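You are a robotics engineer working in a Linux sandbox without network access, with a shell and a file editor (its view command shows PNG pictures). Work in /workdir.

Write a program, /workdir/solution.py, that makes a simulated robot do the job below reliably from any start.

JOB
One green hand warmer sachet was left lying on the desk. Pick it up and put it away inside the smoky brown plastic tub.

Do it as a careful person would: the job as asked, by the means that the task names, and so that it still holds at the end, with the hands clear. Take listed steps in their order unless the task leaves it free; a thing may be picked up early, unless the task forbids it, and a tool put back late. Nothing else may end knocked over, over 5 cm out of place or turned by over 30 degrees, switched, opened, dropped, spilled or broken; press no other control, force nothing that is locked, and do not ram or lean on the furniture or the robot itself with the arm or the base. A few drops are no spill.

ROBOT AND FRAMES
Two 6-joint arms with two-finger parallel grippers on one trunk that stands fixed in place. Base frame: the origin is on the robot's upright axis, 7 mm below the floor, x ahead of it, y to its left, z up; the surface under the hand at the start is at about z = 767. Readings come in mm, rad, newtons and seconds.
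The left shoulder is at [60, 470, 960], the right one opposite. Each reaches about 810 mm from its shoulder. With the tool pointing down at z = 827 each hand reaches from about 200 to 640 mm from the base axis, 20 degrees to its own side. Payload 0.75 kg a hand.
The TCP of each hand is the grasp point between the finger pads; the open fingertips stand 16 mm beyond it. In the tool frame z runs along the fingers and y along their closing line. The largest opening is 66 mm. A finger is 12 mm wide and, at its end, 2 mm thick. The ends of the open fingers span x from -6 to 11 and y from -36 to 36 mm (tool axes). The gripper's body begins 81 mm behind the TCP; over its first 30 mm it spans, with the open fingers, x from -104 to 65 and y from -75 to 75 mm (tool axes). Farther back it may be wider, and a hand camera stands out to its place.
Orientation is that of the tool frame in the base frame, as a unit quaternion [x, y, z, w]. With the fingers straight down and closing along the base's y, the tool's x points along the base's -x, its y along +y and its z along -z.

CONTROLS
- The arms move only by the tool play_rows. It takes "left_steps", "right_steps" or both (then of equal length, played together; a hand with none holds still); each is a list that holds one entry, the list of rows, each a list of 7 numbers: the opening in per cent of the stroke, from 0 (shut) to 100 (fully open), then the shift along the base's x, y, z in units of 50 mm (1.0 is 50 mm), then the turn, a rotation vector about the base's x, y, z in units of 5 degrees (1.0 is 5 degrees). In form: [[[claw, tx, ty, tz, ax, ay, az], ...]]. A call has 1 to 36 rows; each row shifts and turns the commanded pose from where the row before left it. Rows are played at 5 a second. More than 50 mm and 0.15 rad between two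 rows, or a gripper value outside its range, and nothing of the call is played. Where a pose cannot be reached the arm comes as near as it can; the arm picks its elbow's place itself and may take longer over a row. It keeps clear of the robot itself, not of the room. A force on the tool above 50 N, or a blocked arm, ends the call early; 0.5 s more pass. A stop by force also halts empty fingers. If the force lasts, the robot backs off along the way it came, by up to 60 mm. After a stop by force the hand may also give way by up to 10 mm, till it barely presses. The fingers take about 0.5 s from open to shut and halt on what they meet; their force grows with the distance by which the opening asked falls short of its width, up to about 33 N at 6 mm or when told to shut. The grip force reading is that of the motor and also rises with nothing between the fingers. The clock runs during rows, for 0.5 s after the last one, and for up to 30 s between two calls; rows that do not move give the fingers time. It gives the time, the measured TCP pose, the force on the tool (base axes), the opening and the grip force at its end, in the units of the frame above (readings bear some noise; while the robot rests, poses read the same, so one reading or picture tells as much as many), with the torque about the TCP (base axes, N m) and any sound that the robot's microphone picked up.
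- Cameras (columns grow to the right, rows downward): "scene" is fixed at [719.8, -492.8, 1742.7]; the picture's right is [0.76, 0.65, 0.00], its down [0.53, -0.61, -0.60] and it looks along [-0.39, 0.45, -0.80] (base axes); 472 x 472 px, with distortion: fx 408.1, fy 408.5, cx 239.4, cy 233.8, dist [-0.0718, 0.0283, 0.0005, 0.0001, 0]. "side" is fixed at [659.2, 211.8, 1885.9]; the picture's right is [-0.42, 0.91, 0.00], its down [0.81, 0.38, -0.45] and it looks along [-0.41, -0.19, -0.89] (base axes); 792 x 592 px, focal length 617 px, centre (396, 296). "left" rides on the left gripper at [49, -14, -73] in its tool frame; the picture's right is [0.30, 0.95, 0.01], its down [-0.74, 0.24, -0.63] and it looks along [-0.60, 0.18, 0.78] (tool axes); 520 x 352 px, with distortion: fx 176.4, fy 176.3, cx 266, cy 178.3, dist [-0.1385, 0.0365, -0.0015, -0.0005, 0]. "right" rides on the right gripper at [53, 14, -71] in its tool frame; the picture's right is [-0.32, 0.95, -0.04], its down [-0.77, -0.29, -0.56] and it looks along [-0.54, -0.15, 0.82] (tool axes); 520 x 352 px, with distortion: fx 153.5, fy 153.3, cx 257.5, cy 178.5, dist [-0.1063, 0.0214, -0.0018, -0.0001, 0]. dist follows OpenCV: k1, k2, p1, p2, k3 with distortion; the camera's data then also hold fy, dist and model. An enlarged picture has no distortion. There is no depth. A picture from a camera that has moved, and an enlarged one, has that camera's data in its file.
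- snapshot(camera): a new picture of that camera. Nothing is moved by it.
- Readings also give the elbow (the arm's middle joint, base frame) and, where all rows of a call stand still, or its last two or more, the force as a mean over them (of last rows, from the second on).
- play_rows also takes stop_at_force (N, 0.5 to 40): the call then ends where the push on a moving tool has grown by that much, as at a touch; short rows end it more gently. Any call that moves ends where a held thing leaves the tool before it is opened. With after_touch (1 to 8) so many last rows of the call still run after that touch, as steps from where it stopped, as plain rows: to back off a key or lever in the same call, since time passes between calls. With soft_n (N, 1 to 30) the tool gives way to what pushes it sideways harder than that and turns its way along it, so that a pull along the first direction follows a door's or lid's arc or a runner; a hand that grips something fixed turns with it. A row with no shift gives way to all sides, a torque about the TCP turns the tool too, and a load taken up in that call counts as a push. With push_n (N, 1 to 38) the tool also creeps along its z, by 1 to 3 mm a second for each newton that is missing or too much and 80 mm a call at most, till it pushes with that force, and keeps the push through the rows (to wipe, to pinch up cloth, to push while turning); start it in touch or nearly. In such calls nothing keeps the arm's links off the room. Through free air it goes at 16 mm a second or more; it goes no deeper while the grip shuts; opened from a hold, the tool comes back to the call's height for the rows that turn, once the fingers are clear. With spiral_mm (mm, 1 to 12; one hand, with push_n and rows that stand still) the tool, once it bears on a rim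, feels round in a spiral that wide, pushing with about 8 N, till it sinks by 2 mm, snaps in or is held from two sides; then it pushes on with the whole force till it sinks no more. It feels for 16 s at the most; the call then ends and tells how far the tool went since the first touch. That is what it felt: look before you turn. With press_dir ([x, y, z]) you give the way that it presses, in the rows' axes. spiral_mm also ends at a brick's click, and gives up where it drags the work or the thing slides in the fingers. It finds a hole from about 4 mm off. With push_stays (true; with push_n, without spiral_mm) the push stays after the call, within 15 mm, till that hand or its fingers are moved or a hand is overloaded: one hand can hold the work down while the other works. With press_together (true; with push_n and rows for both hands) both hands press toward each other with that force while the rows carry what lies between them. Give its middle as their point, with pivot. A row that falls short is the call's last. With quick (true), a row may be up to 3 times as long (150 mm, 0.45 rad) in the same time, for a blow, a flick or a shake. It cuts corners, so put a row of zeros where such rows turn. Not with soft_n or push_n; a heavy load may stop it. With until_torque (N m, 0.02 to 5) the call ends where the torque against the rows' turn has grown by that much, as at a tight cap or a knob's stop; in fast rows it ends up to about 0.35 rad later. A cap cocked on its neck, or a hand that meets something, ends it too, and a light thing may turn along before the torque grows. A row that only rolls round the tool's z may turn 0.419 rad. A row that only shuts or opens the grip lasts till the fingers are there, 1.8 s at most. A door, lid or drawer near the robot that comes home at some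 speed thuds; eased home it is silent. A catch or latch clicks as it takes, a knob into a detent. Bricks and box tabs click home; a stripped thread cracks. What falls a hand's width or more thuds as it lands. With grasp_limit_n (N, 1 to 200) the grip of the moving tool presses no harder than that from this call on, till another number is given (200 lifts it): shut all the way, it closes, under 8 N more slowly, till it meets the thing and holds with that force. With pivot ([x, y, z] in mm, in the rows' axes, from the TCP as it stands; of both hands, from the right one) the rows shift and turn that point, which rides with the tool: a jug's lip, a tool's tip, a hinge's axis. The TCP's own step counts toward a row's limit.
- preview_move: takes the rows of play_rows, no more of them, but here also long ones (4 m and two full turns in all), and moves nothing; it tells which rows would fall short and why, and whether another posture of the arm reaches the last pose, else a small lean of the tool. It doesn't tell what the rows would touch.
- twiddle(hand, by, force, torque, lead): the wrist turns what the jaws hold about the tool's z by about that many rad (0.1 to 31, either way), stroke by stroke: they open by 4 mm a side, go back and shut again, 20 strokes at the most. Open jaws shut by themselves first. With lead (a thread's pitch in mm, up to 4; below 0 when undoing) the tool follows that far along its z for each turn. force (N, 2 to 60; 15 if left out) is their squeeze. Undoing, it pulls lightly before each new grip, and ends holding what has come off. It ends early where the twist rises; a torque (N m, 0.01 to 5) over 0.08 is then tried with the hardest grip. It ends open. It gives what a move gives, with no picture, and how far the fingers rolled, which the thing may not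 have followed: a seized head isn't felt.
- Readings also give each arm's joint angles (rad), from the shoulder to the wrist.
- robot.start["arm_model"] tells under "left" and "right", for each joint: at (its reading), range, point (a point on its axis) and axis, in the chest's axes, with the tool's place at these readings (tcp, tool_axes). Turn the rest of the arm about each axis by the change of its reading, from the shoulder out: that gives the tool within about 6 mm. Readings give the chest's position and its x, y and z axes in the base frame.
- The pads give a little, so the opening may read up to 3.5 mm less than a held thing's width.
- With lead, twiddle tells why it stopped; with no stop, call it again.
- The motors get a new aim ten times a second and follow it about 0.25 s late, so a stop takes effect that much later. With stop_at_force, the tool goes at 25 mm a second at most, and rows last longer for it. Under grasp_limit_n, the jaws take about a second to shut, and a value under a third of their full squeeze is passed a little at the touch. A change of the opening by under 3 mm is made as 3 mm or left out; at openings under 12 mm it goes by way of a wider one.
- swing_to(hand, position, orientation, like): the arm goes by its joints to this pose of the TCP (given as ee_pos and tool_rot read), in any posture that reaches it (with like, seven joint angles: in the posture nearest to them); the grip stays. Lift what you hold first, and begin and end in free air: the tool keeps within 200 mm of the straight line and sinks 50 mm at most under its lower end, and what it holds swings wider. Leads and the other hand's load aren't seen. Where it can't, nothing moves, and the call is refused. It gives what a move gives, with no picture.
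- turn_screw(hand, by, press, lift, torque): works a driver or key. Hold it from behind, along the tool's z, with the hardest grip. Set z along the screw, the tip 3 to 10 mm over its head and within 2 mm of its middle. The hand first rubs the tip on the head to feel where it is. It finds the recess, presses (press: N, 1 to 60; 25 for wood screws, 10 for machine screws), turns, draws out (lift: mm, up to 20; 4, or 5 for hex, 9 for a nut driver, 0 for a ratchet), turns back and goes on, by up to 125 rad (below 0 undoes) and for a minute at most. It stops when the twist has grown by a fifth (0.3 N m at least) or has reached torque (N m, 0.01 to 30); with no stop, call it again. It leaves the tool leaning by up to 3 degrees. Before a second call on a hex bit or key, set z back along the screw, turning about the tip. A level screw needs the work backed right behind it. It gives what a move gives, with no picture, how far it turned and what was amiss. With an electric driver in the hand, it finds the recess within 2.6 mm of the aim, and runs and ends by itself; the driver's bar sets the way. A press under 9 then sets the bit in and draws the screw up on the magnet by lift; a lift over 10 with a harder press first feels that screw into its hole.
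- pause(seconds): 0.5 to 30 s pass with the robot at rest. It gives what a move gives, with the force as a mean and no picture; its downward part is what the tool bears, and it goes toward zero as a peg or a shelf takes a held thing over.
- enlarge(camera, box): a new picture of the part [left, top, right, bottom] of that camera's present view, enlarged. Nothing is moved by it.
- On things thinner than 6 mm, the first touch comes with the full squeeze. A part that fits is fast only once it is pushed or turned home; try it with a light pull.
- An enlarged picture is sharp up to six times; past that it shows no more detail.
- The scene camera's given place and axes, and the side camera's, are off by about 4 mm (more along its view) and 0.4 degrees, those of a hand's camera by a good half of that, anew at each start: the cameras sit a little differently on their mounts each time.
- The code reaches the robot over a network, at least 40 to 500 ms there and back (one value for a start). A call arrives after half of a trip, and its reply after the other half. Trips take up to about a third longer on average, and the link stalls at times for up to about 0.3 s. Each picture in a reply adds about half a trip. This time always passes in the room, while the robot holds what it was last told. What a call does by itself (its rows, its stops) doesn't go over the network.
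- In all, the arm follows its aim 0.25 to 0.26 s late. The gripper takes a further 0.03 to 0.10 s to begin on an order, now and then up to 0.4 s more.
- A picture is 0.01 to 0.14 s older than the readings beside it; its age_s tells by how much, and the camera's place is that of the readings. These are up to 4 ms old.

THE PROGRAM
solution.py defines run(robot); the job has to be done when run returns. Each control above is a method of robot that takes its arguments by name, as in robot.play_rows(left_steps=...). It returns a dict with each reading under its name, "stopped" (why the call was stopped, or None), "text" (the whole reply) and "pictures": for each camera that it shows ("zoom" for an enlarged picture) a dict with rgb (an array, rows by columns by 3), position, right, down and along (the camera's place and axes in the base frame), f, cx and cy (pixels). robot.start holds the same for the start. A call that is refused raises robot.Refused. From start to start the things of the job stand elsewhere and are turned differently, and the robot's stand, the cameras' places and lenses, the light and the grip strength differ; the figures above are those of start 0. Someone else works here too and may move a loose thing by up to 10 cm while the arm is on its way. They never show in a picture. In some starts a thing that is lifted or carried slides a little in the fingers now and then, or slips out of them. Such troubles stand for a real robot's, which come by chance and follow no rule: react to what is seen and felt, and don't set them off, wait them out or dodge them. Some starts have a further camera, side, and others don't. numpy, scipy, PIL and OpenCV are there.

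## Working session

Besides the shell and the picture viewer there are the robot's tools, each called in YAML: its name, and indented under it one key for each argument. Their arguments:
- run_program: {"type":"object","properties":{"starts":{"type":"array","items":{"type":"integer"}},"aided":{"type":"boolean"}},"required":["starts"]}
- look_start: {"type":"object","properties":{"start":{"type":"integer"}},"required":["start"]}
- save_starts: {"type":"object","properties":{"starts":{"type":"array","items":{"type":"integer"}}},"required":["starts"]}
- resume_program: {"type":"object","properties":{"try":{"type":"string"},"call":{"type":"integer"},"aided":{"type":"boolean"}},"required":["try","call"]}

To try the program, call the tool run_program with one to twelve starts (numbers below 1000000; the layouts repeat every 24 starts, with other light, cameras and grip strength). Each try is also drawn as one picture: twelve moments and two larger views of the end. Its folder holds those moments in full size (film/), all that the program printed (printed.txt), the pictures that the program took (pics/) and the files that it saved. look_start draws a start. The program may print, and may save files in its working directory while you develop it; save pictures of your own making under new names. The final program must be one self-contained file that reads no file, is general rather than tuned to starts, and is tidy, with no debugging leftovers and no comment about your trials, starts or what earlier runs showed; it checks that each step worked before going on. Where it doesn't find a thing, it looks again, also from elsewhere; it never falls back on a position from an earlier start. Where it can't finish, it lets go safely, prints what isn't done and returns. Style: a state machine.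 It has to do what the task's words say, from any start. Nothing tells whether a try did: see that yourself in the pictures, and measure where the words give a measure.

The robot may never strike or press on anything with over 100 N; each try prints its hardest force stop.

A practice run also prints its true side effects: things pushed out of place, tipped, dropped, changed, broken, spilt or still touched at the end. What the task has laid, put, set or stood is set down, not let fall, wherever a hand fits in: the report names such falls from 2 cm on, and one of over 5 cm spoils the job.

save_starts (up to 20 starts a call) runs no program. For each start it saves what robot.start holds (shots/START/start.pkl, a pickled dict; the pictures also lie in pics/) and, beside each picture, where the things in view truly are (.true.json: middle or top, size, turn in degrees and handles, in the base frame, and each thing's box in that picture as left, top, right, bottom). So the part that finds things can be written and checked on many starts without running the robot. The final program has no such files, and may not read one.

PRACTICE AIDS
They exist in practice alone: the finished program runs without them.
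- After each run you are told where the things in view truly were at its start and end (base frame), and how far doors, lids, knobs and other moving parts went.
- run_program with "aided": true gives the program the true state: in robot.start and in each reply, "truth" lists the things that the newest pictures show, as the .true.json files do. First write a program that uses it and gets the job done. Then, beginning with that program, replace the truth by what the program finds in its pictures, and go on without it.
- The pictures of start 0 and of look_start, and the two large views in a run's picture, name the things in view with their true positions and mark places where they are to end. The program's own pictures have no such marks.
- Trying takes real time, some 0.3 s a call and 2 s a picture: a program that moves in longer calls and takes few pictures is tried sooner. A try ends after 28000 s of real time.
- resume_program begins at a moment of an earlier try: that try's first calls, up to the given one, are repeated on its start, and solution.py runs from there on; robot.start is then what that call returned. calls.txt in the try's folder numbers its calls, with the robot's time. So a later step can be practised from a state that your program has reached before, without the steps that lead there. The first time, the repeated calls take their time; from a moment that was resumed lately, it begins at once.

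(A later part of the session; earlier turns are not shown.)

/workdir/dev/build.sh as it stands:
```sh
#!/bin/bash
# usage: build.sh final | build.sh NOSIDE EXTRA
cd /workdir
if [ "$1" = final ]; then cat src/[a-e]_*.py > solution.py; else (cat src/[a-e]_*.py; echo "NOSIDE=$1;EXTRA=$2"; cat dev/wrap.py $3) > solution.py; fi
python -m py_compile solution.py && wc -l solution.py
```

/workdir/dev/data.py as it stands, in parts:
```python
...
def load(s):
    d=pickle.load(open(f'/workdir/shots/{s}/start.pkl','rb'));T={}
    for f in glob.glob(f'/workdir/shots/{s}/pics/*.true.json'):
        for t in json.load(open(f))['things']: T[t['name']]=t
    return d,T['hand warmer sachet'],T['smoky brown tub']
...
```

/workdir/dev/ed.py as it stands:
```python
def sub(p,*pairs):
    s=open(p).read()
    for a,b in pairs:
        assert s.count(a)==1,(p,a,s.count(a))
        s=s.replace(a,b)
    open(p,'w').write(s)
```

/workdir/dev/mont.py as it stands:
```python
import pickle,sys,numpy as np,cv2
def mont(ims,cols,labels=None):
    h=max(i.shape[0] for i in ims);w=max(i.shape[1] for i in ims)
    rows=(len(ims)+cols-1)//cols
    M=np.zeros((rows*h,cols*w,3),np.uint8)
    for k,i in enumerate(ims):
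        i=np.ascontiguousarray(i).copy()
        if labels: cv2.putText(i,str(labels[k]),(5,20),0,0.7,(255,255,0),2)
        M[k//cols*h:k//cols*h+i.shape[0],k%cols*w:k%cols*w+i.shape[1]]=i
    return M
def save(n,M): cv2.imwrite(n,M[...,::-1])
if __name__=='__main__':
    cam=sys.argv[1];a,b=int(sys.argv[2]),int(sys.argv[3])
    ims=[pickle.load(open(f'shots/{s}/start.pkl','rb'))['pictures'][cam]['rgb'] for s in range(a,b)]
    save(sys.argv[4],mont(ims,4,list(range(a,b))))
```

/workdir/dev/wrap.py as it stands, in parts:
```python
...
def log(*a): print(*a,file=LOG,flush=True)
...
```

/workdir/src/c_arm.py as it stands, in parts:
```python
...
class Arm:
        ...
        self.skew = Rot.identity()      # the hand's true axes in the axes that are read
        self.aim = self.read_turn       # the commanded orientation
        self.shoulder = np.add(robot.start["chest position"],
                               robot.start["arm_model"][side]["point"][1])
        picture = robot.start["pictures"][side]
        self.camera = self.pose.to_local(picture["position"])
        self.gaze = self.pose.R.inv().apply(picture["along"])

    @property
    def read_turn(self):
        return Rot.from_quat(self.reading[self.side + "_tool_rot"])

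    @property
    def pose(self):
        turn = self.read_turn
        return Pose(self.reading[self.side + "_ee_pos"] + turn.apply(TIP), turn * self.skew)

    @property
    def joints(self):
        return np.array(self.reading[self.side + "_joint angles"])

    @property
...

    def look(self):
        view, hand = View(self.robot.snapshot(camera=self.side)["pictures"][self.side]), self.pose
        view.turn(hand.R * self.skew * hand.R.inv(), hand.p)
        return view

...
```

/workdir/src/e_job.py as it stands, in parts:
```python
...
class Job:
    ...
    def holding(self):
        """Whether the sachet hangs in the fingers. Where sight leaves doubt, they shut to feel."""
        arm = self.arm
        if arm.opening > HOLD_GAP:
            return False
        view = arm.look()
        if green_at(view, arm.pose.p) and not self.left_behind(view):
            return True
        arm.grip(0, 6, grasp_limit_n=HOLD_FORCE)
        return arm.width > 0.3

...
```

```bash
cd /workdir && sed -n '/^CARRY/,$p' runs/060_start470/log.txt | sed -E 's/ F \[[^]]*\]//; s/\[0\. 0\. 0\.\] //' | awk '/ w (11|12|21|22|33|34|45|46)\./{next}{print}' | cut -c1-170 | head -56; python - <<'E'
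import sys,glob,os,re,json; sys.path.insert(0,'/workdir/dev')
from mont import *
fs=[f for f in sorted(glob.glob('runs/060_start470/pics/*t.png')) if '000_' not in f][7:15]
save('dev/s470.png',mont([cv2.resize(cv2.imread(f)[...,::-1],None,fx=.7,fy=.7,interpolation=cv2.INTER_AREA) for f in fs],4,[os.path.basename(f) for f in fs]))
E
```

```text
CARRY
  moved False 0.66/0.43[0 0]
    20 r 35.0 [-81.  221.2  -6.5] -> [535.5, 64.6, 1008.7] w 0.4 0.0  S [613.0, -221.0, 769.0] T [517.0, 51.0, 825.0]
    21 r 36.0 [  0.7   1.8 -24.9] -> [534.2, 68.7, 988.3] w 0.4 0.0  S [613.0, -221.0, 769.0] T [517.0, 51.0, 825.0]
    23 r 38.2 -> [534.2, 68.7, 988.0] w 0.4 0.0  S [613.0, -221.0, 769.0] T [517.0, 51.0, 825.0]
  place [42.  -6.  45.4] [-50.2  30.5 -25.8   0. ] desk 764 tubz 764
AIM
  SIGHT 24 True 0.42 [5.3 9.  1.9] yaw 0.9 skew [0.9 1.2 0. ] abs [510.6  65.9 765.7]
  moved False 0.67/0.44[0 0] 0.40/0.23[0 0]
    26 r 41.8 [ 10.    3.8 -81.3] -> [545.5, 69.3, 901.0] w 0.4 0.0  S [613.0, -221.0, 769.0] T [517.0, 51.0, 825.0]
    28 r 44.0 -> [545.6, 69.3, 900.9] w 0.4 0.0  S [613.0, -221.0, 769.0] T [517.0, 51.0, 825.0]
  place [ 42.  -12.   51.9] [-51.1  29.9 -30.5   0. ] desk 764 tubz 766
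ENTER
  SIGHT 29 True 0.22 [ 0.9  2.4 -2.1] yaw -0.2 skew [ 0.4 -0.1 -0. ] abs [511.4  68.2 763.6]
  moved False 0.50/0.34[0 0] 0.24/0.13[ 0 -7]
    31 r 47.0 [  4.1   9.3 -34.5] -> [548.7, 78.9, 868.1] w 0.4 0.0  S [613.0, -221.0, 769.0] T [517.0, 51.0, 825.0]
    33 r 49.2 -> [548.7, 78.9, 868.1] w 0.4 0.1  S [613.0, -221.0, 769.0] T [517.0, 51.0, 825.0]
  place [ 48.  -12.   57.4] [-50.7  31.6 -33.3   0. ] desk 764 tubz 764
  tail [86.2 85.2 89.2 85.2] lowest 4.250450425207077
LOWER
  moved False 0.54/0.34[0 0]
    35 r 51.3 [  1.1  -0.2 -36. ] -> [548.0, 77.7, 830.4] w 0.4 0.1  S [613.0, -221.0, 769.0] T [517.0, 51.0, 825.0]
  AT [ 45.9 -11.7  55.6] over desk 55
  tail [48.2 47.2 51.2 47.2] lowest 4.250450425207077
RELEASE
    40 r 56.5 -> [548.8, 78.7, 830.3] w 60.1 0.2  S [613.0, -221.0, 769.0] T [517.0, 51.0, 825.0]
DRAW_OUT
    41 r 57.6 [1.  0.  1.8] -> [548.5, 78.6, 830.1] w 60.1 0.1  S [613.0, -221.0, 769.0] T [517.0, 51.0, 825.0]
    43 r 58.9 -> [549.5, 78.5, 828.9] w 30.0 0.0  S [613.0, -221.0, 769.0] T [517.0, 51.0, 825.0]
  shift 0.00
    45 r 61.0 [ 0.  -0.  57.8] -> [547.0, 78.2, 856.9] w 30.0 0.1  S [613.0, -221.0, 769.0] T [517.0, 51.0, 825.0]
    46 r 62.5 [ 2.5  0.3 29.8] -> [551.0, 79.7, 885.7] w 30.0 0.1  S [613.0, -221.0, 769.0] T [517.0, 51.0, 825.0]
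    48 r 63.9 -> [550.9, 79.8, 885.7] w 60.1 0.1  S [613.0, -221.0, 769.0] T [517.0, 51.0, 825.0]
  shift 0.00
    50 r 66.4 [-0.9 -1.  97. ] -> [554.0, 83.0, 979.3] w 60.1 0.0  S [613.0, -221.0, 769.0] T [517.0, 51.0, 825.0]
VERIFY
    51 r 67.7 [-5.5 -5.7 23.1] -> [550.8, 77.9, 1008.7] w 60.1 0.0  S [613.0, -221.0, 769.0] T [517.0, 51.0, 825.0]
  sachet 52 None
    53 r 74.3 [-268.2 -547.8  137.3] -> [284.8, -472.3, 1180.3] w 60.1 0.0  S [613.0, -221.0, 769.0] T [517.0, 51.0, 825.0]
  FAIL the sachet was not seen in the tub
SURVEY
  sachet 54 [ 606.2 -214.4  767.7] share 0.66 tips [-382.8 -343.2]
  tub [509.4  54.7 763.7] 36 0.50
CHOOSE_ARM
APPROACH
    55 r 83.4 [ 314.   210.7 -325.9] -> [594.7, -263.9, 859.9] w 60.1 0.2  S [613.0, -221.0, 769.0] T [517.0, 51.0, 825.0]
  grasp [ 611.  -215.7  767.7] [-104.9   14.5   -3.9    0. ] [ 1.  -0.3  0. ] err [-14.3 -42.5  77.1]
ALIGN
  sachet 56 [ 612.8 -219.5  767.7] share 0.59 tips [-13.9 -12.3]
  moved False 0.66/0.43[0 0]
    58 r 86.6 [ 23.6  40.6 -57.3] -> [616.6, -223.7, 801.3] w 60.1 0.1  S [613.0, -221.0, 769.0] T [517.0, 51.0, 825.0]
  sachet 59 [ 612.  -213.1  767.7] share 0.64 tips [18.9  7.8]
  moved False 0.64/0.43[0 0]
  grasp [ 615.2 -214.2  766.2] [-104.9   14.5   -3.9    0. ] [ 1.  -0.3  0. ] err [ 3.1 -3.2 20.3]
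TOUCH
    61 r 88.9 -> [616.7, -223.6, 786.6] w 60.1 0.1  S [613.0, -221.0, 768.0] T [517.0, 51.0, 825.0]
```

View /workdir/dev/s470.png

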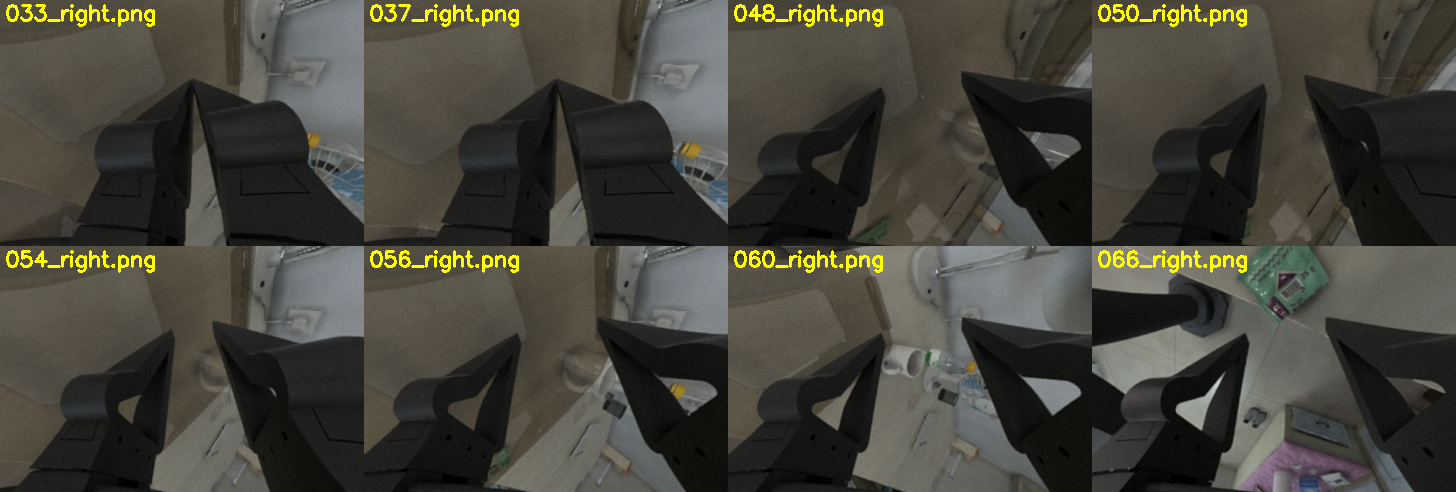

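```bash
cd /workdir && grep -B4 -A4 -m1 '^LIFT' runs/060_start470/log.txt | cut -c1-190; python - <<'E'
import glob,re,collections
import numpy as np
H=[];E=[]
for f in sorted(glob.glob('runs/*/log.txt')):
    st=None;seen=set()
    for l in open(f):
        if re.match('[A-Z_]+$',l.strip()): st=l.strip()
        m=re.search(r'-> (\[.*?\]) F .* w (\S+) (\S+) .*S (\[.*?\]) T (\[.*?\])',l)
        if m and st in('LIFT','CARRY','AIM'):
            p,w,g,s,t=eval(m[1]),float(m[2]),float(m[3]),eval(m[4]),eval(m[5])
            if w<5 and p[2]>t[2]+60:
                held=np.linalg.norm(np.subtract(p,s))<90
                if (held,w) not in seen: seen.add((held,w));(H if held else E).append((w,g))
print('held ',sorted(collections.Counter(w for w,g in H).items()))
print('empty',sorted(collections.Counter(w for w,g in E).items()))
print([x for x in E if x[0]>.1]);print([x for x in H if x[0]<.9])
E
```

```text
  sachet 12 [ 616.8 -137.1  767.7] share 1.01 tips [10.8 38.4]
PINCH
    13 r 22.2 [0. 0. 0.] -> [618.3, -155.2, 783.3] F [-2.4, -2.4, 10.0, 0.71] w 10.5 0.1  S [623.0, -149.0, 772.0] T [517.0, 51.0, 825.0]
    14 r 23.5 [0. 0. 0.] -> [618.4, -154.7, 783.7] F [4.4, 2.2, 10.7, 0.693] w 8.6 0.8  S [621.0, -149.0, 772.0] T [517.0, 51.0, 825.0]
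LIFT
    15 r 27.0 [ -2.9  -1.6 205.3] -> [609.9, -158.4, 942.6] F [25.5, 14.1, -0.5, 0.801] w 8.2 0.0  S [613.0, -221.0, 769.0] T [517.0, 51.0, 825.0]
    16 r 28.5 [ 5.6  2.1 46.4] -> [617.6, -154.7, 986.9] F [8.5, 5.1, -5.3, 0.724] w 8.2 0.1  S [613.0, -221.0, 769.0] T [517.0, 51.0, 825.0]
    18 r 30.8 [0. 0. 0.] -> [617.2, -154.8, 990.3] F [-3.8, -1.7, -8.9, 0.716] w 0.4 0.1  S [613.0, -221.0, 769.0] T [517.0, 51.0, 825.0]
CARRY
held  [(0.6, 1), (0.7, 1), (1.0, 2), (1.1, 2), (1.2, 6), (1.3, 1), (1.4, 7), (1.5, 7), (1.6, 14), (1.7, 10), (1.8, 22), (1.9, 15), (2.0, 19), (2.1, 8), (2.2, 4), (2.3, 2), (2.4, 2), (2.8, 1), (2.9, 1), (3.0, 1), (3.1, 1), (3.2, 1), (3.4, 3), (3.6, 1), (3.8, 1), (4.0, 1), (4.2, 1)]
empty [(0.0, 8), (0.4, 1)]
[(0.4, 0.1)]
[(0.7, 32.8), (0.6, 22.0)]
```

```bash
cd /workdir && python - <<'E'
import glob,re,sys
import numpy as np
G=[]
for f in sorted(glob.glob('runs/*/log.txt')):
    st=None
    for l in open(f):
        if re.match('[A-Z_]+$',l.strip()): st=l.strip()
        m=re.search(r'-> (\[.*?\]) F .* w (\S+) (\S+) .*S (\[.*?\]) T (\[.*?\])',l)
        if m and st in('LIFT','CARRY','AIM'):
            p,w,g,s,t=eval(m[1]),float(m[2]),float(m[3]),eval(m[4]),eval(m[5])
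            if w<3 and p[2]>t[2]+60 and np.linalg.norm(np.subtract(p,s))<90: G.append((g,w))
print(sorted(G)[:8])
sys.path.insert(0,'dev')
from ed import sub
sub('src/e_job.py',('return arm.width > 0.3','return arm.width > 0.5 and arm.grip_force > 1'))
sub('src/c_arm.py',('''    def look(self):
''','''    @property
    def grip_force(self):
        return self.reading[self.side + "_gripper_force"]

    def look(self):
'''))
E
dev/build.sh final; cp solution.py dev/final_061.py
```

```text
[(3.1, 2.0), (3.3, 2.0), (3.4, 2.4), (3.5, 2.0), (3.5, 2.1), (3.5, 2.1), (3.5, 2.4), (3.6, 2.0)]
1003 solution.py
```

run_program:
  starts: [480,481,482,483,484,485,486,487,488,489,490,491]

```text
start 480: the program ran to its end; ended at 74 s after 60 calls; force stops 0; side effects: none; picture: runs/061_start480/film.png
truly, at the start (base frame, mm): hand warmer sachet middle [446.0, -417.0, 771.0], turned 78.0 degrees; smoky brown tub middle [368.0, -215.0, 828.0], turned -160.0 degrees
truly, at the end (base frame, mm): hand warmer sachet middle [344.0, -220.0, 778.0]; smoky brown tub middle [368.0, -215.0, 828.0], turned -160.0 degrees
truly, parts that move: side unit top drawer slides from 0 (shut) to 360 (open) mm: 0 at the start, 0 to 0 on the way, 0 at the end; desk fan speed dial turns from 0 (shut) to 120 (open) degrees: 0 at the start, 0 to 0 on the way, 0 at the end; desk lamp switch slides from 0 (shut) to 2 (open) mm: -0 at the start, -0 to -0 on the way, -0 at the end; desk fan vanes turns from 0 (shut) to 180 (open) degrees: 0 at the start, 0 to 0 on the way, 0 at the end; side unit middle drawer slides from 0 (shut) to 360 (open) mm: 27.5 at the start, 27.5 to 27.5 on the way, 27.5 at the end
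Done: the sachet lies in the tub.

start 481: the program ran to its end; ended at 74 s after 59 calls; force stops 0; side effects: hand warmer sachet was let fall 3 cm into its place; picture: runs/061_start481/film.png
truly, at the start (base frame, mm): hand warmer sachet middle [606.0, -99.0, 767.0], turned 31.0 degrees; smoky brown tub middle [495.0, 87.0, 824.0], turned 33.0 degrees
truly, at the end (base frame, mm): hand warmer sachet middle [474.0, 69.0, 774.0]; smoky brown tub middle [495.0, 87.0, 824.0], turned 33.0 degrees
truly, parts that move: side unit top drawer slides from 0 (shut) to 360 (open) mm: 64.1 at the start, 64.1 to 64.1 on the way, 64.1 at the end; ink pad lid turns from 0 (shut) to 115 (open) degrees: -0 at the start, -0 to -0 on the way, -0 at the end; side unit middle drawer slides from 0 (shut) to 360 (open) mm: 0 at the start, 0 to 0 on the way, 0 at the end; desk fan speed dial turns from 0 (shut) to 120 (open) degrees: 0 at the start, 0 to 0 on the way, 0 at the end
Done: the sachet lies in the tub.

start 482: the program ran to its end; ended at 84 s after 69 calls; force stops 0; side effects: none; picture: runs/061_start482/film.png
truly, at the start (base frame, mm): hand warmer sachet middle [637.0, -190.0, 758.0], turned -11.0 degrees; smoky brown tub middle [397.0, 112.0, 816.0], turned -138.0 degrees
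truly, at the end (base frame, mm): hand warmer sachet middle [424.0, 163.0, 790.0]; smoky brown tub middle [397.0, 112.0, 816.0], turned -138.0 degrees
truly, parts that move: side unit top drawer slides from 0 (shut) to 360 (open) mm: 0 at the start, 0 to 0 on the way, 0 at the end; desk fan speed dial turns from 0 (shut) to 120 (open) degrees: 0 at the start, 0 to 0 on the way, 0 at the end; desk fan vanes turns from 0 (shut) to 180 (open) degrees: 0 at the start, 0 to 0 on the way, 0 at the end; side unit middle drawer slides from 0 (shut) to 360 (open) mm: 36 at the start, 36 to 36 on the way, 36 at the end; desk lamp switch slides from 0 (shut) to 2 (open) mm: -0 at the start, -0 to -0 on the way, -0 at the end
Done: the sachet lies in the tub.

start 483: the program ran to its end; ended at 104 s after 81 calls; force stops 0; side effects: none; picture: runs/061_start483/film.png
truly, at the start (base frame, mm): hand warmer sachet middle [488.0, -124.0, 761.0], turned 141.0 degrees; smoky brown tub middle [353.0, 34.0, 819.0], turned 139.0 degrees
truly, at the end (base frame, mm): hand warmer sachet middle [329.0, 50.0, 777.0]; smoky brown tub middle [353.0, 33.0, 819.0], turned 139.0 degrees
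truly, parts that move: side unit top drawer slides from 0 (shut) to 360 (open) mm: 0 at the start, 0 to 0 on the way, 0 at the end; desk fan speed dial turns from 0 (shut) to 120 (open) degrees: 0 at the start, 0 to 0 on the way, 0 at the end; side unit middle drawer slides from 0 (shut) to 360 (open) mm: 0 at the start, 0 to 0 on the way, 0 at the end; desk fan vanes turns from 0 (shut) to 180 (open) degrees: 0 at the start, 0 to 0 on the way, 0 at the end; desk lamp switch slides from 0 (shut) to 2 (open) mm: -0 at the start, -0 to -0 on the way, -0 at the end
Done: the sachet lies in the tub.

start 484: the program ran to its end; ended at 87 s after 59 calls; force stops 0; side effects: none; picture: runs/061_start484/film.png
truly, at the start (base frame, mm): hand warmer sachet middle [603.0, -202.0, 760.0], turned 97.0 degrees; smoky brown tub middle [432.0, -48.0, 818.0], turned -36.0 degrees
truly, at the end (base frame, mm): hand warmer sachet middle [423.0, -41.0, 767.0]; smoky brown tub middle [432.0, -48.0, 818.0], turned -36.0 degrees
truly, parts that move: side unit top drawer slides from 0 (shut) to 360 (open) mm: 0 at the start, 0 to 0 on the way, 0 at the end; desk fan speed dial turns from 0 (shut) to 120 (open) degrees: 0 at the start, 0 to 0 on the way, 0 at the end; desk fan vanes turns from 0 (shut) to 180 (open) degrees: 0 at the start, 0 to 0 on the way, 0 at the end
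Done: the sachet lies in the tub.

start 485: the program ran to its end; ended at 130 s after 98 calls; force stops 0; side effects: none; picture: runs/061_start485/film.png
truly, at the start (base frame, mm): hand warmer sachet middle [615.0, -165.0, 772.0], turned -166.0 degrees; smoky brown tub middle [418.0, -29.0, 830.0], turned -134.0 degrees
truly, at the end (base frame, mm): hand warmer sachet middle [424.0, -16.0, 782.0]; smoky brown tub middle [424.0, -37.0, 830.0], turned -135.0 degrees
truly, parts that move: side unit top drawer slides from 0 (shut) to 360 (open) mm: 0 at the start, 0 to 0 on the way, 0 at the end; desk fan speed dial turns from 0 (shut) to 120 (open) degrees: 0 at the start, 0 to 0 on the way, 0 at the end; desk fan vanes turns from 0 (shut) to 180 (open) degrees: 0 at the start, 0 to 0 on the way, 0 at the end; side unit middle drawer slides from 0 (shut) to 360 (open) mm: 0 at the start, 0 to 0 on the way, 0 at the end
Done: the sachet lies in the tub.

start 486: the program ran to its end; ended at 65 s after 55 calls; force stops 0; side effects: none; picture: runs/061_start486/film.png
truly, at the start (base frame, mm): hand warmer sachet middle [580.0, -242.0, 771.0], turned 160.0 degrees; smoky brown tub middle [467.0, -32.0, 828.0], turned 36.0 degrees
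truly, at the end (base frame, mm): hand warmer sachet middle [485.0, -18.0, 778.0]; smoky brown tub middle [467.0, -32.0, 828.0], turned 36.0 degrees
truly, parts that move: side unit top drawer slides from 0 (shut) to 360 (open) mm: 0 at the start, 0 to 0 on the way, 0 at the end; desk fan speed dial turns from 0 (shut) to 120 (open) degrees: 0 at the start, 0 to 0 on the way, 0 at the end; desk fan vanes turns from 0 (shut) to 180 (open) degrees: 0 at the start, 0 to 0 on the way, 0 at the end; desk lamp switch slides from 0 (shut) to 2 (open) mm: -0 at the start, -0 to -0 on the way, -0 at the end
Done: the sachet lies in the tub.

start 487: the program ran to its end; ended at 89 s after 68 calls; force stops 0; side effects: lamp was pushed out of place; picture: runs/061_start487/film.png
truly, at the start (base frame, mm): hand warmer sachet middle [542.0, -62.0, 762.0], turned -27.0 degrees; smoky brown tub middle [351.0, 49.0, 820.0], turned 135.0 degrees
truly, at the end (base frame, mm): hand warmer sachet middle [331.0, 67.0, 771.0]; smoky brown tub middle [322.0, 70.0, 820.0], turned 135.0 degrees
truly, parts that move: side unit top drawer slides from 0 (shut) to 360 (open) mm: 0 at the start, 0 to 0 on the way, 0 at the end; desk fan speed dial turns from 0 (shut) to 120 (open) degrees: 0 at the start, 0 to 0 on the way, 0 at the end; side unit middle drawer slides from 0 (shut) to 360 (open) mm: 58.6 at the start, 58.6 to 58.6 on the way, 58.6 at the end; desk lamp switch slides from 0 (shut) to 2 (open) mm: -0 at the start, -0 to -0 on the way, -0 at the end; desk fan vanes turns from 0 (shut) to 180 (open) degrees: 0 at the start, 0 to 0 on the way, 0 at the end
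Done: the sachet lies in the tub.

start 488: the program ran to its end; ended at 81 s after 62 calls; force stops 0; side effects: none; picture: runs/061_start488/film.png
truly, at the start (base frame, mm): hand warmer sachet middle [569.0, -98.0, 757.0], turned 134.0 degrees; smoky brown tub middle [445.0, 32.0, 815.0], turned 29.0 degrees
truly, at the end (base frame, mm): hand warmer sachet middle [468.0, 39.0, 766.0]; smoky brown tub middle [445.0, 32.0, 815.0], turned 29.0 degrees
truly, parts that move: side unit top drawer slides from 0 (shut) to 360 (open) mm: 0 at the start, 0 to 0 on the way, 0 at the end; desk fan speed dial turns from 0 (shut) to 120 (open) degrees: 0 at the start, 0 to 0 on the way, 0 at the end; desk lamp switch slides from 0 (shut) to 2 (open) mm: -0 at the start, -0 to -0 on the way, -0 at the end
Done: the sachet lies in the tub.

start 489: the program ran to its end; ended at 70 s after 63 calls; force stops 0; side effects: hand warmer sachet was let fall 2 cm into its place; picture: runs/061_start489/film.png
truly, at the start (base frame, mm): hand warmer sachet middle [579.0, -36.0, 761.0], turned -98.0 degrees; smoky brown tub middle [401.0, 149.0, 819.0], turned -141.0 degrees
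truly, at the end (base frame, mm): hand warmer sachet middle [391.0, 141.0, 769.0]; smoky brown tub middle [401.0, 149.0, 819.0], turned -141.0 degrees
truly, parts that move: side unit top drawer slides from 0 (shut) to 360 (open) mm: 44 at the start, 44 to 44 on the way, 44 at the end; ink pad lid turns from 0 (shut) to 115 (open) degrees: -0 at the start, -0 to -0 on the way, -0 at the end; desk fan speed dial turns from 0 (shut) to 120 (open) degrees: 0 at the start, 0 to 0 on the way, 0 at the end; side unit middle drawer slides from 0 (shut) to 360 (open) mm: 29.8 at the start, 29.8 to 29.8 on the way, 29.8 at the end; desk fan vanes turns from 0 (shut) to 180 (open) degrees: 0 at the start, 0 to 0 on the way, 0 at the end; desk lamp switch slides from 0 (shut) to 2 (open) mm: -0 at the start, -0 to -0 on the way, -0 at the end
Done: the sachet lies in the tub.

start 490: the program ran to its end; ended at 100 s after 82 calls; force stops 0; side effects: none; picture: runs/061_start490/film.png
truly, at the start (base frame, mm): hand warmer sachet middle [520.0, -122.0, 758.0], turned -169.0 degrees; smoky brown tub middle [446.0, 72.0, 816.0], turned -139.0 degrees
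truly, at the end (base frame, mm): hand warmer sachet middle [495.0, 93.0, 766.0]; smoky brown tub middle [446.0, 72.0, 816.0], turned -139.0 degrees
truly, parts that move: side unit top drawer slides from 0 (shut) to 360 (open) mm: 0 at the start, 0 to 0 on the way, 0 at the end; side unit middle drawer slides from 0 (shut) to 360 (open) mm: 0 at the start, 0 to 0 on the way, 0 at the end; desk lamp switch slides from 0 (shut) to 2 (open) mm: -0 at the start, -0 to -0 on the way, -0 at the end
Done: the sachet lies in the tub.

start 491: the program ran to its end; ended at 84 s after 56 calls; force stops 0; side effects: none; picture: runs/061_start491/film.png
truly, at the start (base frame, mm): hand warmer sachet middle [496.0, -67.0, 767.0], turned -53.0 degrees; smoky brown tub middle [415.0, 89.0, 825.0], turned 32.0 degrees
truly, at the end (base frame, mm): hand warmer sachet middle [451.0, 99.0, 774.0]; smoky brown tub middle [415.0, 89.0, 825.0], turned 32.0 degrees
truly, parts that move: side unit top drawer slides from 0 (shut) to 360 (open) mm: 0 at the start, 0 to 0 on the way, 0 at the end; side unit middle drawer slides from 0 (shut) to 360 (open) mm: 0 at the start, 0 to 0 on the way, 0 at the end; desk lamp switch slides from 0 (shut) to 2 (open) mm: -0 at the start, -0 to -0 on the way, -0 at the end
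Done: the sachet lies in the tub.
```

run_program:
  starts: [492,493,494,495,496,497,498,499,500,501,502,503]

```text
start 492: the program ran to its end; ended at 64 s after 55 calls; force stops 0; side effects: none; picture: runs/062_start492/film.png
truly, at the start (base frame, mm): hand warmer sachet middle [401.0, -529.0, 759.0], turned 140.0 degrees; smoky brown tub middle [337.0, -221.0, 817.0], turned 23.0 degrees; lid middle [688.0, -363.0, 966.0], turned -87.0 degrees; mug middle [532.0, -391.0, 803.0], turned -159.0 degrees; desk fan vanes middle [730.0, -630.0, 1021.0], turned to 0.0 degrees (shut 0.0, open 180.0)
truly, at the end (base frame, mm): hand warmer sachet middle [323.0, -230.0, 767.0]; smoky brown tub middle [337.0, -221.0, 817.0], turned 23.0 degrees; mug middle [532.0, -391.0, 803.0], turned -159.0 degrees
truly, parts that move: desk fan vanes turns from 0 (shut) to 180 (open) degrees: 0 at the start, 0 to 0 on the way, 0 at the end; side unit top drawer slides from 0 (shut) to 360 (open) mm: 43.3 at the start, 43.3 to 43.3 on the way, 43.3 at the end; desk fan speed dial turns from 0 (shut) to 120 (open) degrees: 0 at the start, 0 to 0 on the way, 0 at the end; side unit middle drawer slides from 0 (shut) to 360 (open) mm: 0 at the start, 0 to 0 on the way, 0 at the end; desk lamp switch slides from 0 (shut) to 2 (open) mm: -0 at the start, -0 to -0 on the way, -0 at the end
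Done: the sachet lies in the tub.

start 493: the program ran to its end; ended at 111 s after 90 calls; force stops 0; side effects: none; picture: runs/062_start493/film.png
truly, at the start (base frame, mm): hand warmer sachet middle [551.0, -186.0, 755.0], turned -103.0 degrees; smoky brown tub middle [386.0, 12.0, 813.0], turned 136.0 degrees
truly, at the end (base frame, mm): hand warmer sachet middle [371.0, 12.0, 780.0]; smoky brown tub middle [386.0, 12.0, 813.0], turned 136.0 degrees
truly, parts that move: side unit top drawer slides from 0 (shut) to 360 (open) mm: 0 at the start, 0 to 0 on the way, 0 at the end; desk fan speed dial turns from 0 (shut) to 120 (open) degrees: 0 at the start, 0 to 0 on the way, 0 at the end; side unit middle drawer slides from 0 (shut) to 360 (open) mm: 0 at the start, 0 to 0 on the way, 0 at the end
Done: the sachet lies in the tub.

start 494: the program ran to its end; ended at 115 s after 82 calls; force stops 0; side effects: none; picture: runs/062_start494/film.png
truly, at the start (base frame, mm): hand warmer sachet middle [610.0, -140.0, 767.0], turned -171.0 degrees; smoky brown tub middle [517.0, 51.0, 825.0], turned -141.0 degrees
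truly, at the end (base frame, mm): hand warmer sachet middle [494.0, 31.0, 774.0]; smoky brown tub middle [518.0, 51.0, 825.0], turned -142.0 degrees
truly, parts that move: side unit top drawer slides from 0 (shut) to 360 (open) mm: 0 at the start, 0 to 0 on the way, 0 at the end; desk fan speed dial turns from 0 (shut) to 120 (open) degrees: 0 at the start, 0 to 0 on the way, 0 at the end; side unit middle drawer slides from 0 (shut) to 360 (open) mm: 0 at the start, 0 to 0 on the way, 0 at the end
Done: the sachet lies in the tub.

start 495: the program ran to its end; ended at 81 s after 68 calls; force stops 0; side effects: none; picture: runs/062_start495/film.png
truly, at the start (base frame, mm): hand warmer sachet middle [559.0, -177.0, 773.0], turned 160.0 degrees; smoky brown tub middle [424.0, -4.0, 830.0], turned 140.0 degrees
truly, at the end (base frame, mm): hand warmer sachet middle [427.0, -4.0, 780.0]; smoky brown tub middle [424.0, -4.0, 830.0], turned 140.0 degrees
truly, parts that move: side unit top drawer slides from 0 (shut) to 360 (open) mm: 0 at the start, 0 to 0 on the way, 0 at the end; side unit middle drawer slides from 0 (shut) to 360 (open) mm: 54.7 at the start, 54.7 to 54.7 on the way, 54.7 at the end; desk fan speed dial turns from 0 (shut) to 120 (open) degrees: 0 at the start, 0 to 0 on the way, 0 at the end; desk fan vanes turns from 0 (shut) to 180 (open) degrees: 0 at the start, 0 to 0 on the way, 0 at the end
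Done: the sachet lies in the tub.

start 496: the program ran to its end; ended at 78 s after 60 calls; force stops 0; side effects: none; picture: runs/062_start496/film.png
truly, at the start (base frame, mm): hand warmer sachet middle [648.0, -113.0, 754.0], turned 29.0 degrees; smoky brown tub middle [471.0, 46.0, 812.0], turned 57.0 degrees; lid middle [757.0, 183.0, 961.0], turned -98.0 degrees
truly, at the end (base frame, mm): hand warmer sachet middle [486.0, 71.0, 762.0]; smoky brown tub middle [471.0, 46.0, 812.0], turned 57.0 degrees
truly, parts that move: side unit top drawer slides from 0 (shut) to 360 (open) mm: 0 at the start, 0 to 0 on the way, 0 at the end; desk fan speed dial turns from 0 (shut) to 120 (open) degrees: 0 at the start, 0 to 0 on the way, 0 at the end; desk fan vanes turns from 0 (shut) to 180 (open) degrees: 0 at the start, 0 to 0 on the way, 0 at the end; side unit middle drawer slides from 0 (shut) to 360 (open) mm: 0 at the start, 0 to 0 on the way, 0 at the end; desk lamp switch slides from 0 (shut) to 2 (open) mm: -0 at the start, -0 to -0 on the way, -0 at the end
Done: the sachet lies in the tub.

start 497: the program ran to its end; ended at 95 s after 68 calls; force stops 0; side effects: none; picture: runs/062_start497/film.png
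truly, at the start (base frame, mm): hand warmer sachet middle [517.0, -37.0, 758.0], turned -50.0 degrees; smoky brown tub middle [384.0, 66.0, 816.0], turned 40.0 degrees; lid middle [756.0, 187.0, 965.0], turned -119.0 degrees
truly, at the end (base frame, mm): hand warmer sachet middle [387.0, 64.0, 765.0]; smoky brown tub middle [384.0, 66.0, 816.0], turned 40.0 degrees
truly, parts that move: side unit top drawer slides from 0 (shut) to 360 (open) mm: 0 at the start, 0 to 0 on the way, 0 at the end; side unit middle drawer slides from 0 (shut) to 360 (open) mm: 0 at the start, 0 to 0 on the way, 0 at the end; desk fan speed dial turns from 0 (shut) to 120 (open) degrees: 0 at the start, 0 to 0 on the way, 0 at the end; desk lamp switch slides from 0 (shut) to 2 (open) mm: -0 at the start, -0 to -0 on the way, -0 at the end
Done: the sachet lies in the tub.

start 498: the program ran to its end; ended at 65 s after 57 calls; force stops 0; side effects: none; picture: runs/062_start498/film.png
truly, at the start (base frame, mm): hand warmer sachet middle [489.0, -120.0, 755.0], turned -37.0 degrees; smoky brown tub middle [406.0, 70.0, 813.0], turned -121.0 degrees
truly, at the end (base frame, mm): hand warmer sachet middle [432.0, 89.0, 762.0]; smoky brown tub middle [406.0, 70.0, 813.0], turned -121.0 degrees
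truly, parts that move: side unit top drawer slides from 0 (shut) to 360 (open) mm: 55 at the start, 55 to 55 on the way, 55 at the end; desk fan speed dial turns from 0 (shut) to 120 (open) degrees: 0 at the start, 0 to 0 on the way, 0 at the end; side unit middle drawer slides from 0 (shut) to 360 (open) mm: 61.4 at the start, 61.4 to 61.4 on the way, 61.4 at the end
Done: the sachet lies in the tub.

start 499: the program ran to its end; ended at 102 s after 80 calls; force stops 0; side effects: none; picture: runs/062_start499/film.png
truly, at the start (base frame, mm): hand warmer sachet middle [579.0, -207.0, 762.0], turned -87.0 degrees; smoky brown tub middle [443.0, 48.0, 820.0], turned -139.0 degrees
truly, at the end (base frame, mm): hand warmer sachet middle [443.0, 56.0, 768.0]; smoky brown tub middle [443.0, 48.0, 820.0], turned -139.0 degrees
truly, parts that move: side unit top drawer slides from 0 (shut) to 360 (open) mm: 0 at the start, 0 to 0 on the way, 0 at the end; desk fan speed dial turns from 0 (shut) to 120 (open) degrees: 0 at the start, 0 to 0 on the way, 0 at the end; side unit middle drawer slides from 0 (shut) to 360 (open) mm: 0 at the start, 0 to 0 on the way, 0 at the end; desk fan vanes turns from 0 (shut) to 180 (open) degrees: 0 at the start, 0 to 0 on the way, 0 at the end; desk lamp switch slides from 0 (shut) to 2 (open) mm: -0 at the start, -0 to -0 on the way, -0 at the end
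Done: the sachet lies in the tub.

start 500: the program ran to its end; ended at 82 s after 66 calls; force stops 0; side effects: none; picture: runs/062_start500/film.png
truly, at the start (base frame, mm): hand warmer sachet middle [524.0, -55.0, 769.0], turned -59.0 degrees; smoky brown tub middle [397.0, 122.0, 826.0], turned -135.0 degrees; mug middle [673.0, 81.0, 813.0], turned -130.0 degrees
truly, at the end (base frame, mm): hand warmer sachet middle [440.0, 157.0, 780.0]; smoky brown tub middle [398.0, 123.0, 826.0], turned -135.0 degrees
truly, parts that move: side unit top drawer slides from 0 (shut) to 360 (open) mm: 0 at the start, 0 to 0 on the way, 0 at the end; side unit middle drawer slides from 0 (shut) to 360 (open) mm: 32.2 at the start, 32.2 to 32.2 on the way, 32.2 at the end
Done: the sachet lies in the tub.

start 501: the program ran to its end; ended at 134 s after 94 calls; force stops 0; side effects: none; picture: runs/062_start501/film.png
truly, at the start (base frame, mm): hand warmer sachet middle [609.0, -107.0, 773.0], turned 59.0 degrees; smoky brown tub middle [355.0, 100.0, 830.0], turned 42.0 degrees
truly, at the end (base frame, mm): hand warmer sachet middle [379.0, 125.0, 778.0]; smoky brown tub middle [361.0, 103.0, 830.0], turned 41.0 degrees; desk lamp middle [605.0, 393.0, 997.0], turned -38.0 degrees
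truly, parts that move: side unit top drawer slides from 0 (shut) to 360 (open) mm: 0 at the start, 0 to 0 on the way, 0 at the end; desk fan speed dial turns from 0 (shut) to 120 (open) degrees: 0 at the start, 0 to 0 on the way, 0 at the end; side unit middle drawer slides from 0 (shut) to 360 (open) mm: 0 at the start, 0 to 0 on the way, 0 at the end; desk fan vanes turns from 0 (shut) to 180 (open) degrees: 0 at the start, 0 to 0 on the way, 0 at the end; desk lamp switch slides from 0 (shut) to 2 (open) mm: -0 at the start, -0 to -0 on the way, -0 at the end
Done: the sachet lies in the tub.

start 502: the program ran to its end; ended at 68 s after 58 calls; force stops 0; side effects: none; picture: runs/062_start502/film.png
truly, at the start (base frame, mm): hand warmer sachet middle [634.0, -131.0, 772.0], turned -23.0 degrees; smoky brown tub middle [478.0, 21.0, 830.0], turned 125.0 degrees
truly, at the end (base frame, mm): hand warmer sachet middle [486.0, 10.0, 793.0]; smoky brown tub middle [477.0, 21.0, 830.0], turned 125.0 degrees
truly, parts that move: side unit top drawer slides from 0 (shut) to 360 (open) mm: 0 at the start, 0 to 0 on the way, 0 at the end; desk fan speed dial turns from 0 (shut) to 120 (open) degrees: 0 at the start, 0 to 0 on the way, 0 at the end; side unit middle drawer slides from 0 (shut) to 360 (open) mm: 0 at the start, 0 to 0 on the way, 0 at the end; desk fan vanes turns from 0 (shut) to 180 (open) degrees: 0 at the start, 0 to 0 on the way, 0 at the end
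Done: the sachet lies in the tub.

start 503: the program ran to its end; ended at 78 s after 67 calls; force stops 0; side effects: none; picture: runs/062_start503/film.png
truly, at the start (base frame, mm): hand warmer sachet middle [599.0, -51.0, 763.0], turned 132.0 degrees; smoky brown tub middle [401.0, 91.0, 821.0], turned 51.0 degrees; lid middle [723.0, 208.0, 970.0], turned -61.0 degrees
truly, at the end (base frame, mm): hand warmer sachet middle [418.0, 129.0, 770.0]; smoky brown tub middle [404.0, 93.0, 821.0], turned 50.0 degrees
truly, parts that move: side unit top drawer slides from 0 (shut) to 360 (open) mm: 0 at the start, 0 to 0 on the way, 0 at the end; desk fan speed dial turns from 0 (shut) to 120 (open) degrees: 0 at the start, 0 to 0 on the way, 0 at the end; desk fan vanes turns from 0 (shut) to 180 (open) degrees: 0 at the start, 0 to 0 on the way, 0 at the end
Done: the sachet lies in the tub.
```

View /workdir/runs/061_start487/film.png

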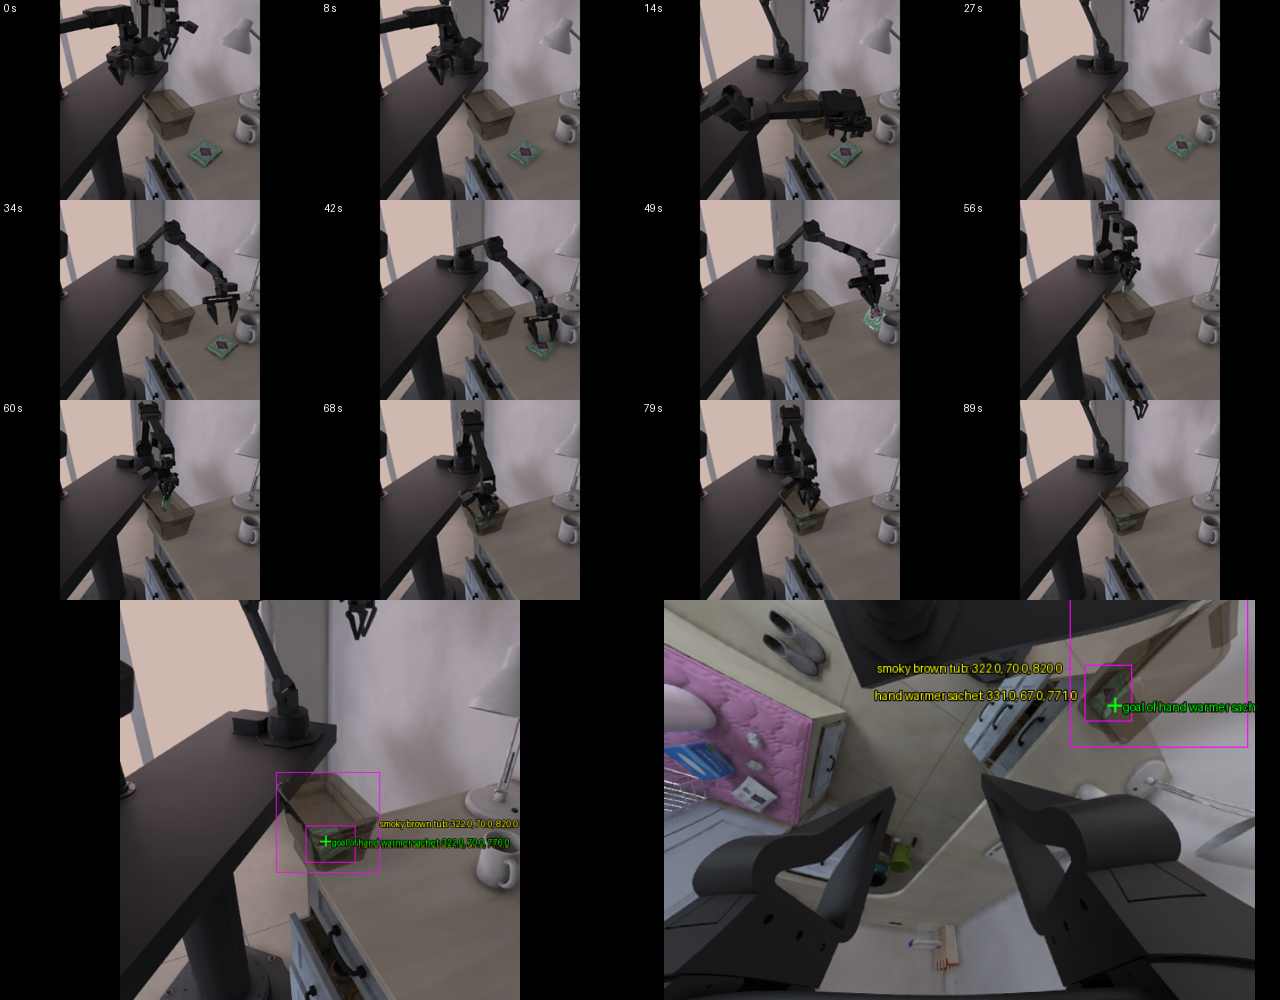

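```bash
cd /workdir && ls runs/061_start487/pics | grep png | tr '\n' ' '; echo; head -30 runs/061_start487/calls.txt | tr '\n' ';'; grep -l "pushed" runs/*/printed.txt | head
```

```text
000_left.png 000_right.png 000_scene.png 000_side.png 001_scene.png 002_side.png 007_right.png 008_scene.png 009_side.png 011_right.png 012_scene.png 013_side.png 020_left.png 021_scene.png 022_side.png 024_left.png 025_scene.png 026_side.png 030_left.png 038_left.png 039_scene.png 040_side.png 044_left.png 045_left.png 046_scene.png 047_side.png 049_left.png 050_left.png 051_scene.png 052_side.png 054_left.png 055_scene.png 056_side.png 067_left.png 069_left.png 071_left.png 074_left.png 077_left.png 
1 0.1 s snapshot;2 0.2 s snapshot;3 7.6 s play_rows;4 13.9 s play_rows;5 14.0 s snapshot;6 14.1 s snapshot;7 14.2 s snapshot;8 16.8 s play_rows;9 16.8 s snapshot;10 17.0 s snapshot;11 17.1 s snapshot;12 20.0 s play_rows;13 21.2 s play_rows;14 26.9 s play_rows;15 33.6 s play_rows;16 33.7 s snapshot;17 33.8 s snapshot;18 33.9 s snapshot;19 36.4 s play_rows;20 36.5 s snapshot;21 36.6 s snapshot;22 36.7 s snapshot;23 38.4 s play_rows;24 40.0 s play_rows;25 41.6 s play_rows;26 41.7 s snapshot;27 43.7 s play_rows;28 45.0 s play_rows;29 46.1 s play_rows;30 49.2 s play_rows;
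```

```bash
cd /workdir && python - <<'E'
import sys,glob,os,re,json; sys.path.insert(0,'/workdir/dev')
from mont import *
d='runs/061_start487/pics/'
ims=[];names=[]
for n in ('013_side','022_side','056_side'):
    ims.append(cv2.resize(cv2.imread(d+n+'.png')[...,::-1],(520,389),interpolation=cv2.INTER_AREA));names.append(n)
for n in ('045_left','050_left','054_left','067_left','071_left','055_scene'):
    im=cv2.imread(d+n+'.png')[...,::-1]
    if 'scene' in n: im=cv2.resize(im[150:340,140:400],None,fx=2,fy=2,interpolation=cv2.INTER_CUBIC)
    ims.append((255*(im/255.)**.7).astype(np.uint8));names.append(n);j=json.load(open(d+n+'.json'));print(n,j['position'],j['along'])
save('dev/s487.png',mont(ims,3,names))
L={}
for f in glob.glob('shots/*/pics/*.true.json'):
    s=int(f.split('/')[1])%24;t=json.load(open(f));t=t if isinstance(t,list) else t.get('things',t)
    for x in t:
        if x['name']=='desk lamp': L[s]=x
for s in sorted(L): print(s,{k:v for k,v in L[s].items() if k not in('name','box','handles')})
E
```

```text
045_left [369.7, 99.8, 1050.1] [-0.2221, -0.5256, -0.8212]
050_left [366.4, 99.1, 980.9] [-0.1958, -0.5618, -0.8038]
054_left [370.8, 94.4, 923.3] [-0.2115, -0.5556, -0.8041]
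067_left [370.3, 99.5, 873.7] [-0.233, -0.5418, -0.8077]
071_left [374.3, 94.1, 938.6] [-0.2177, -0.5626, -0.7975]
055_scene [570.8, -644.8, 1359.9] [-0.2848, 0.8051, -0.5203]
```

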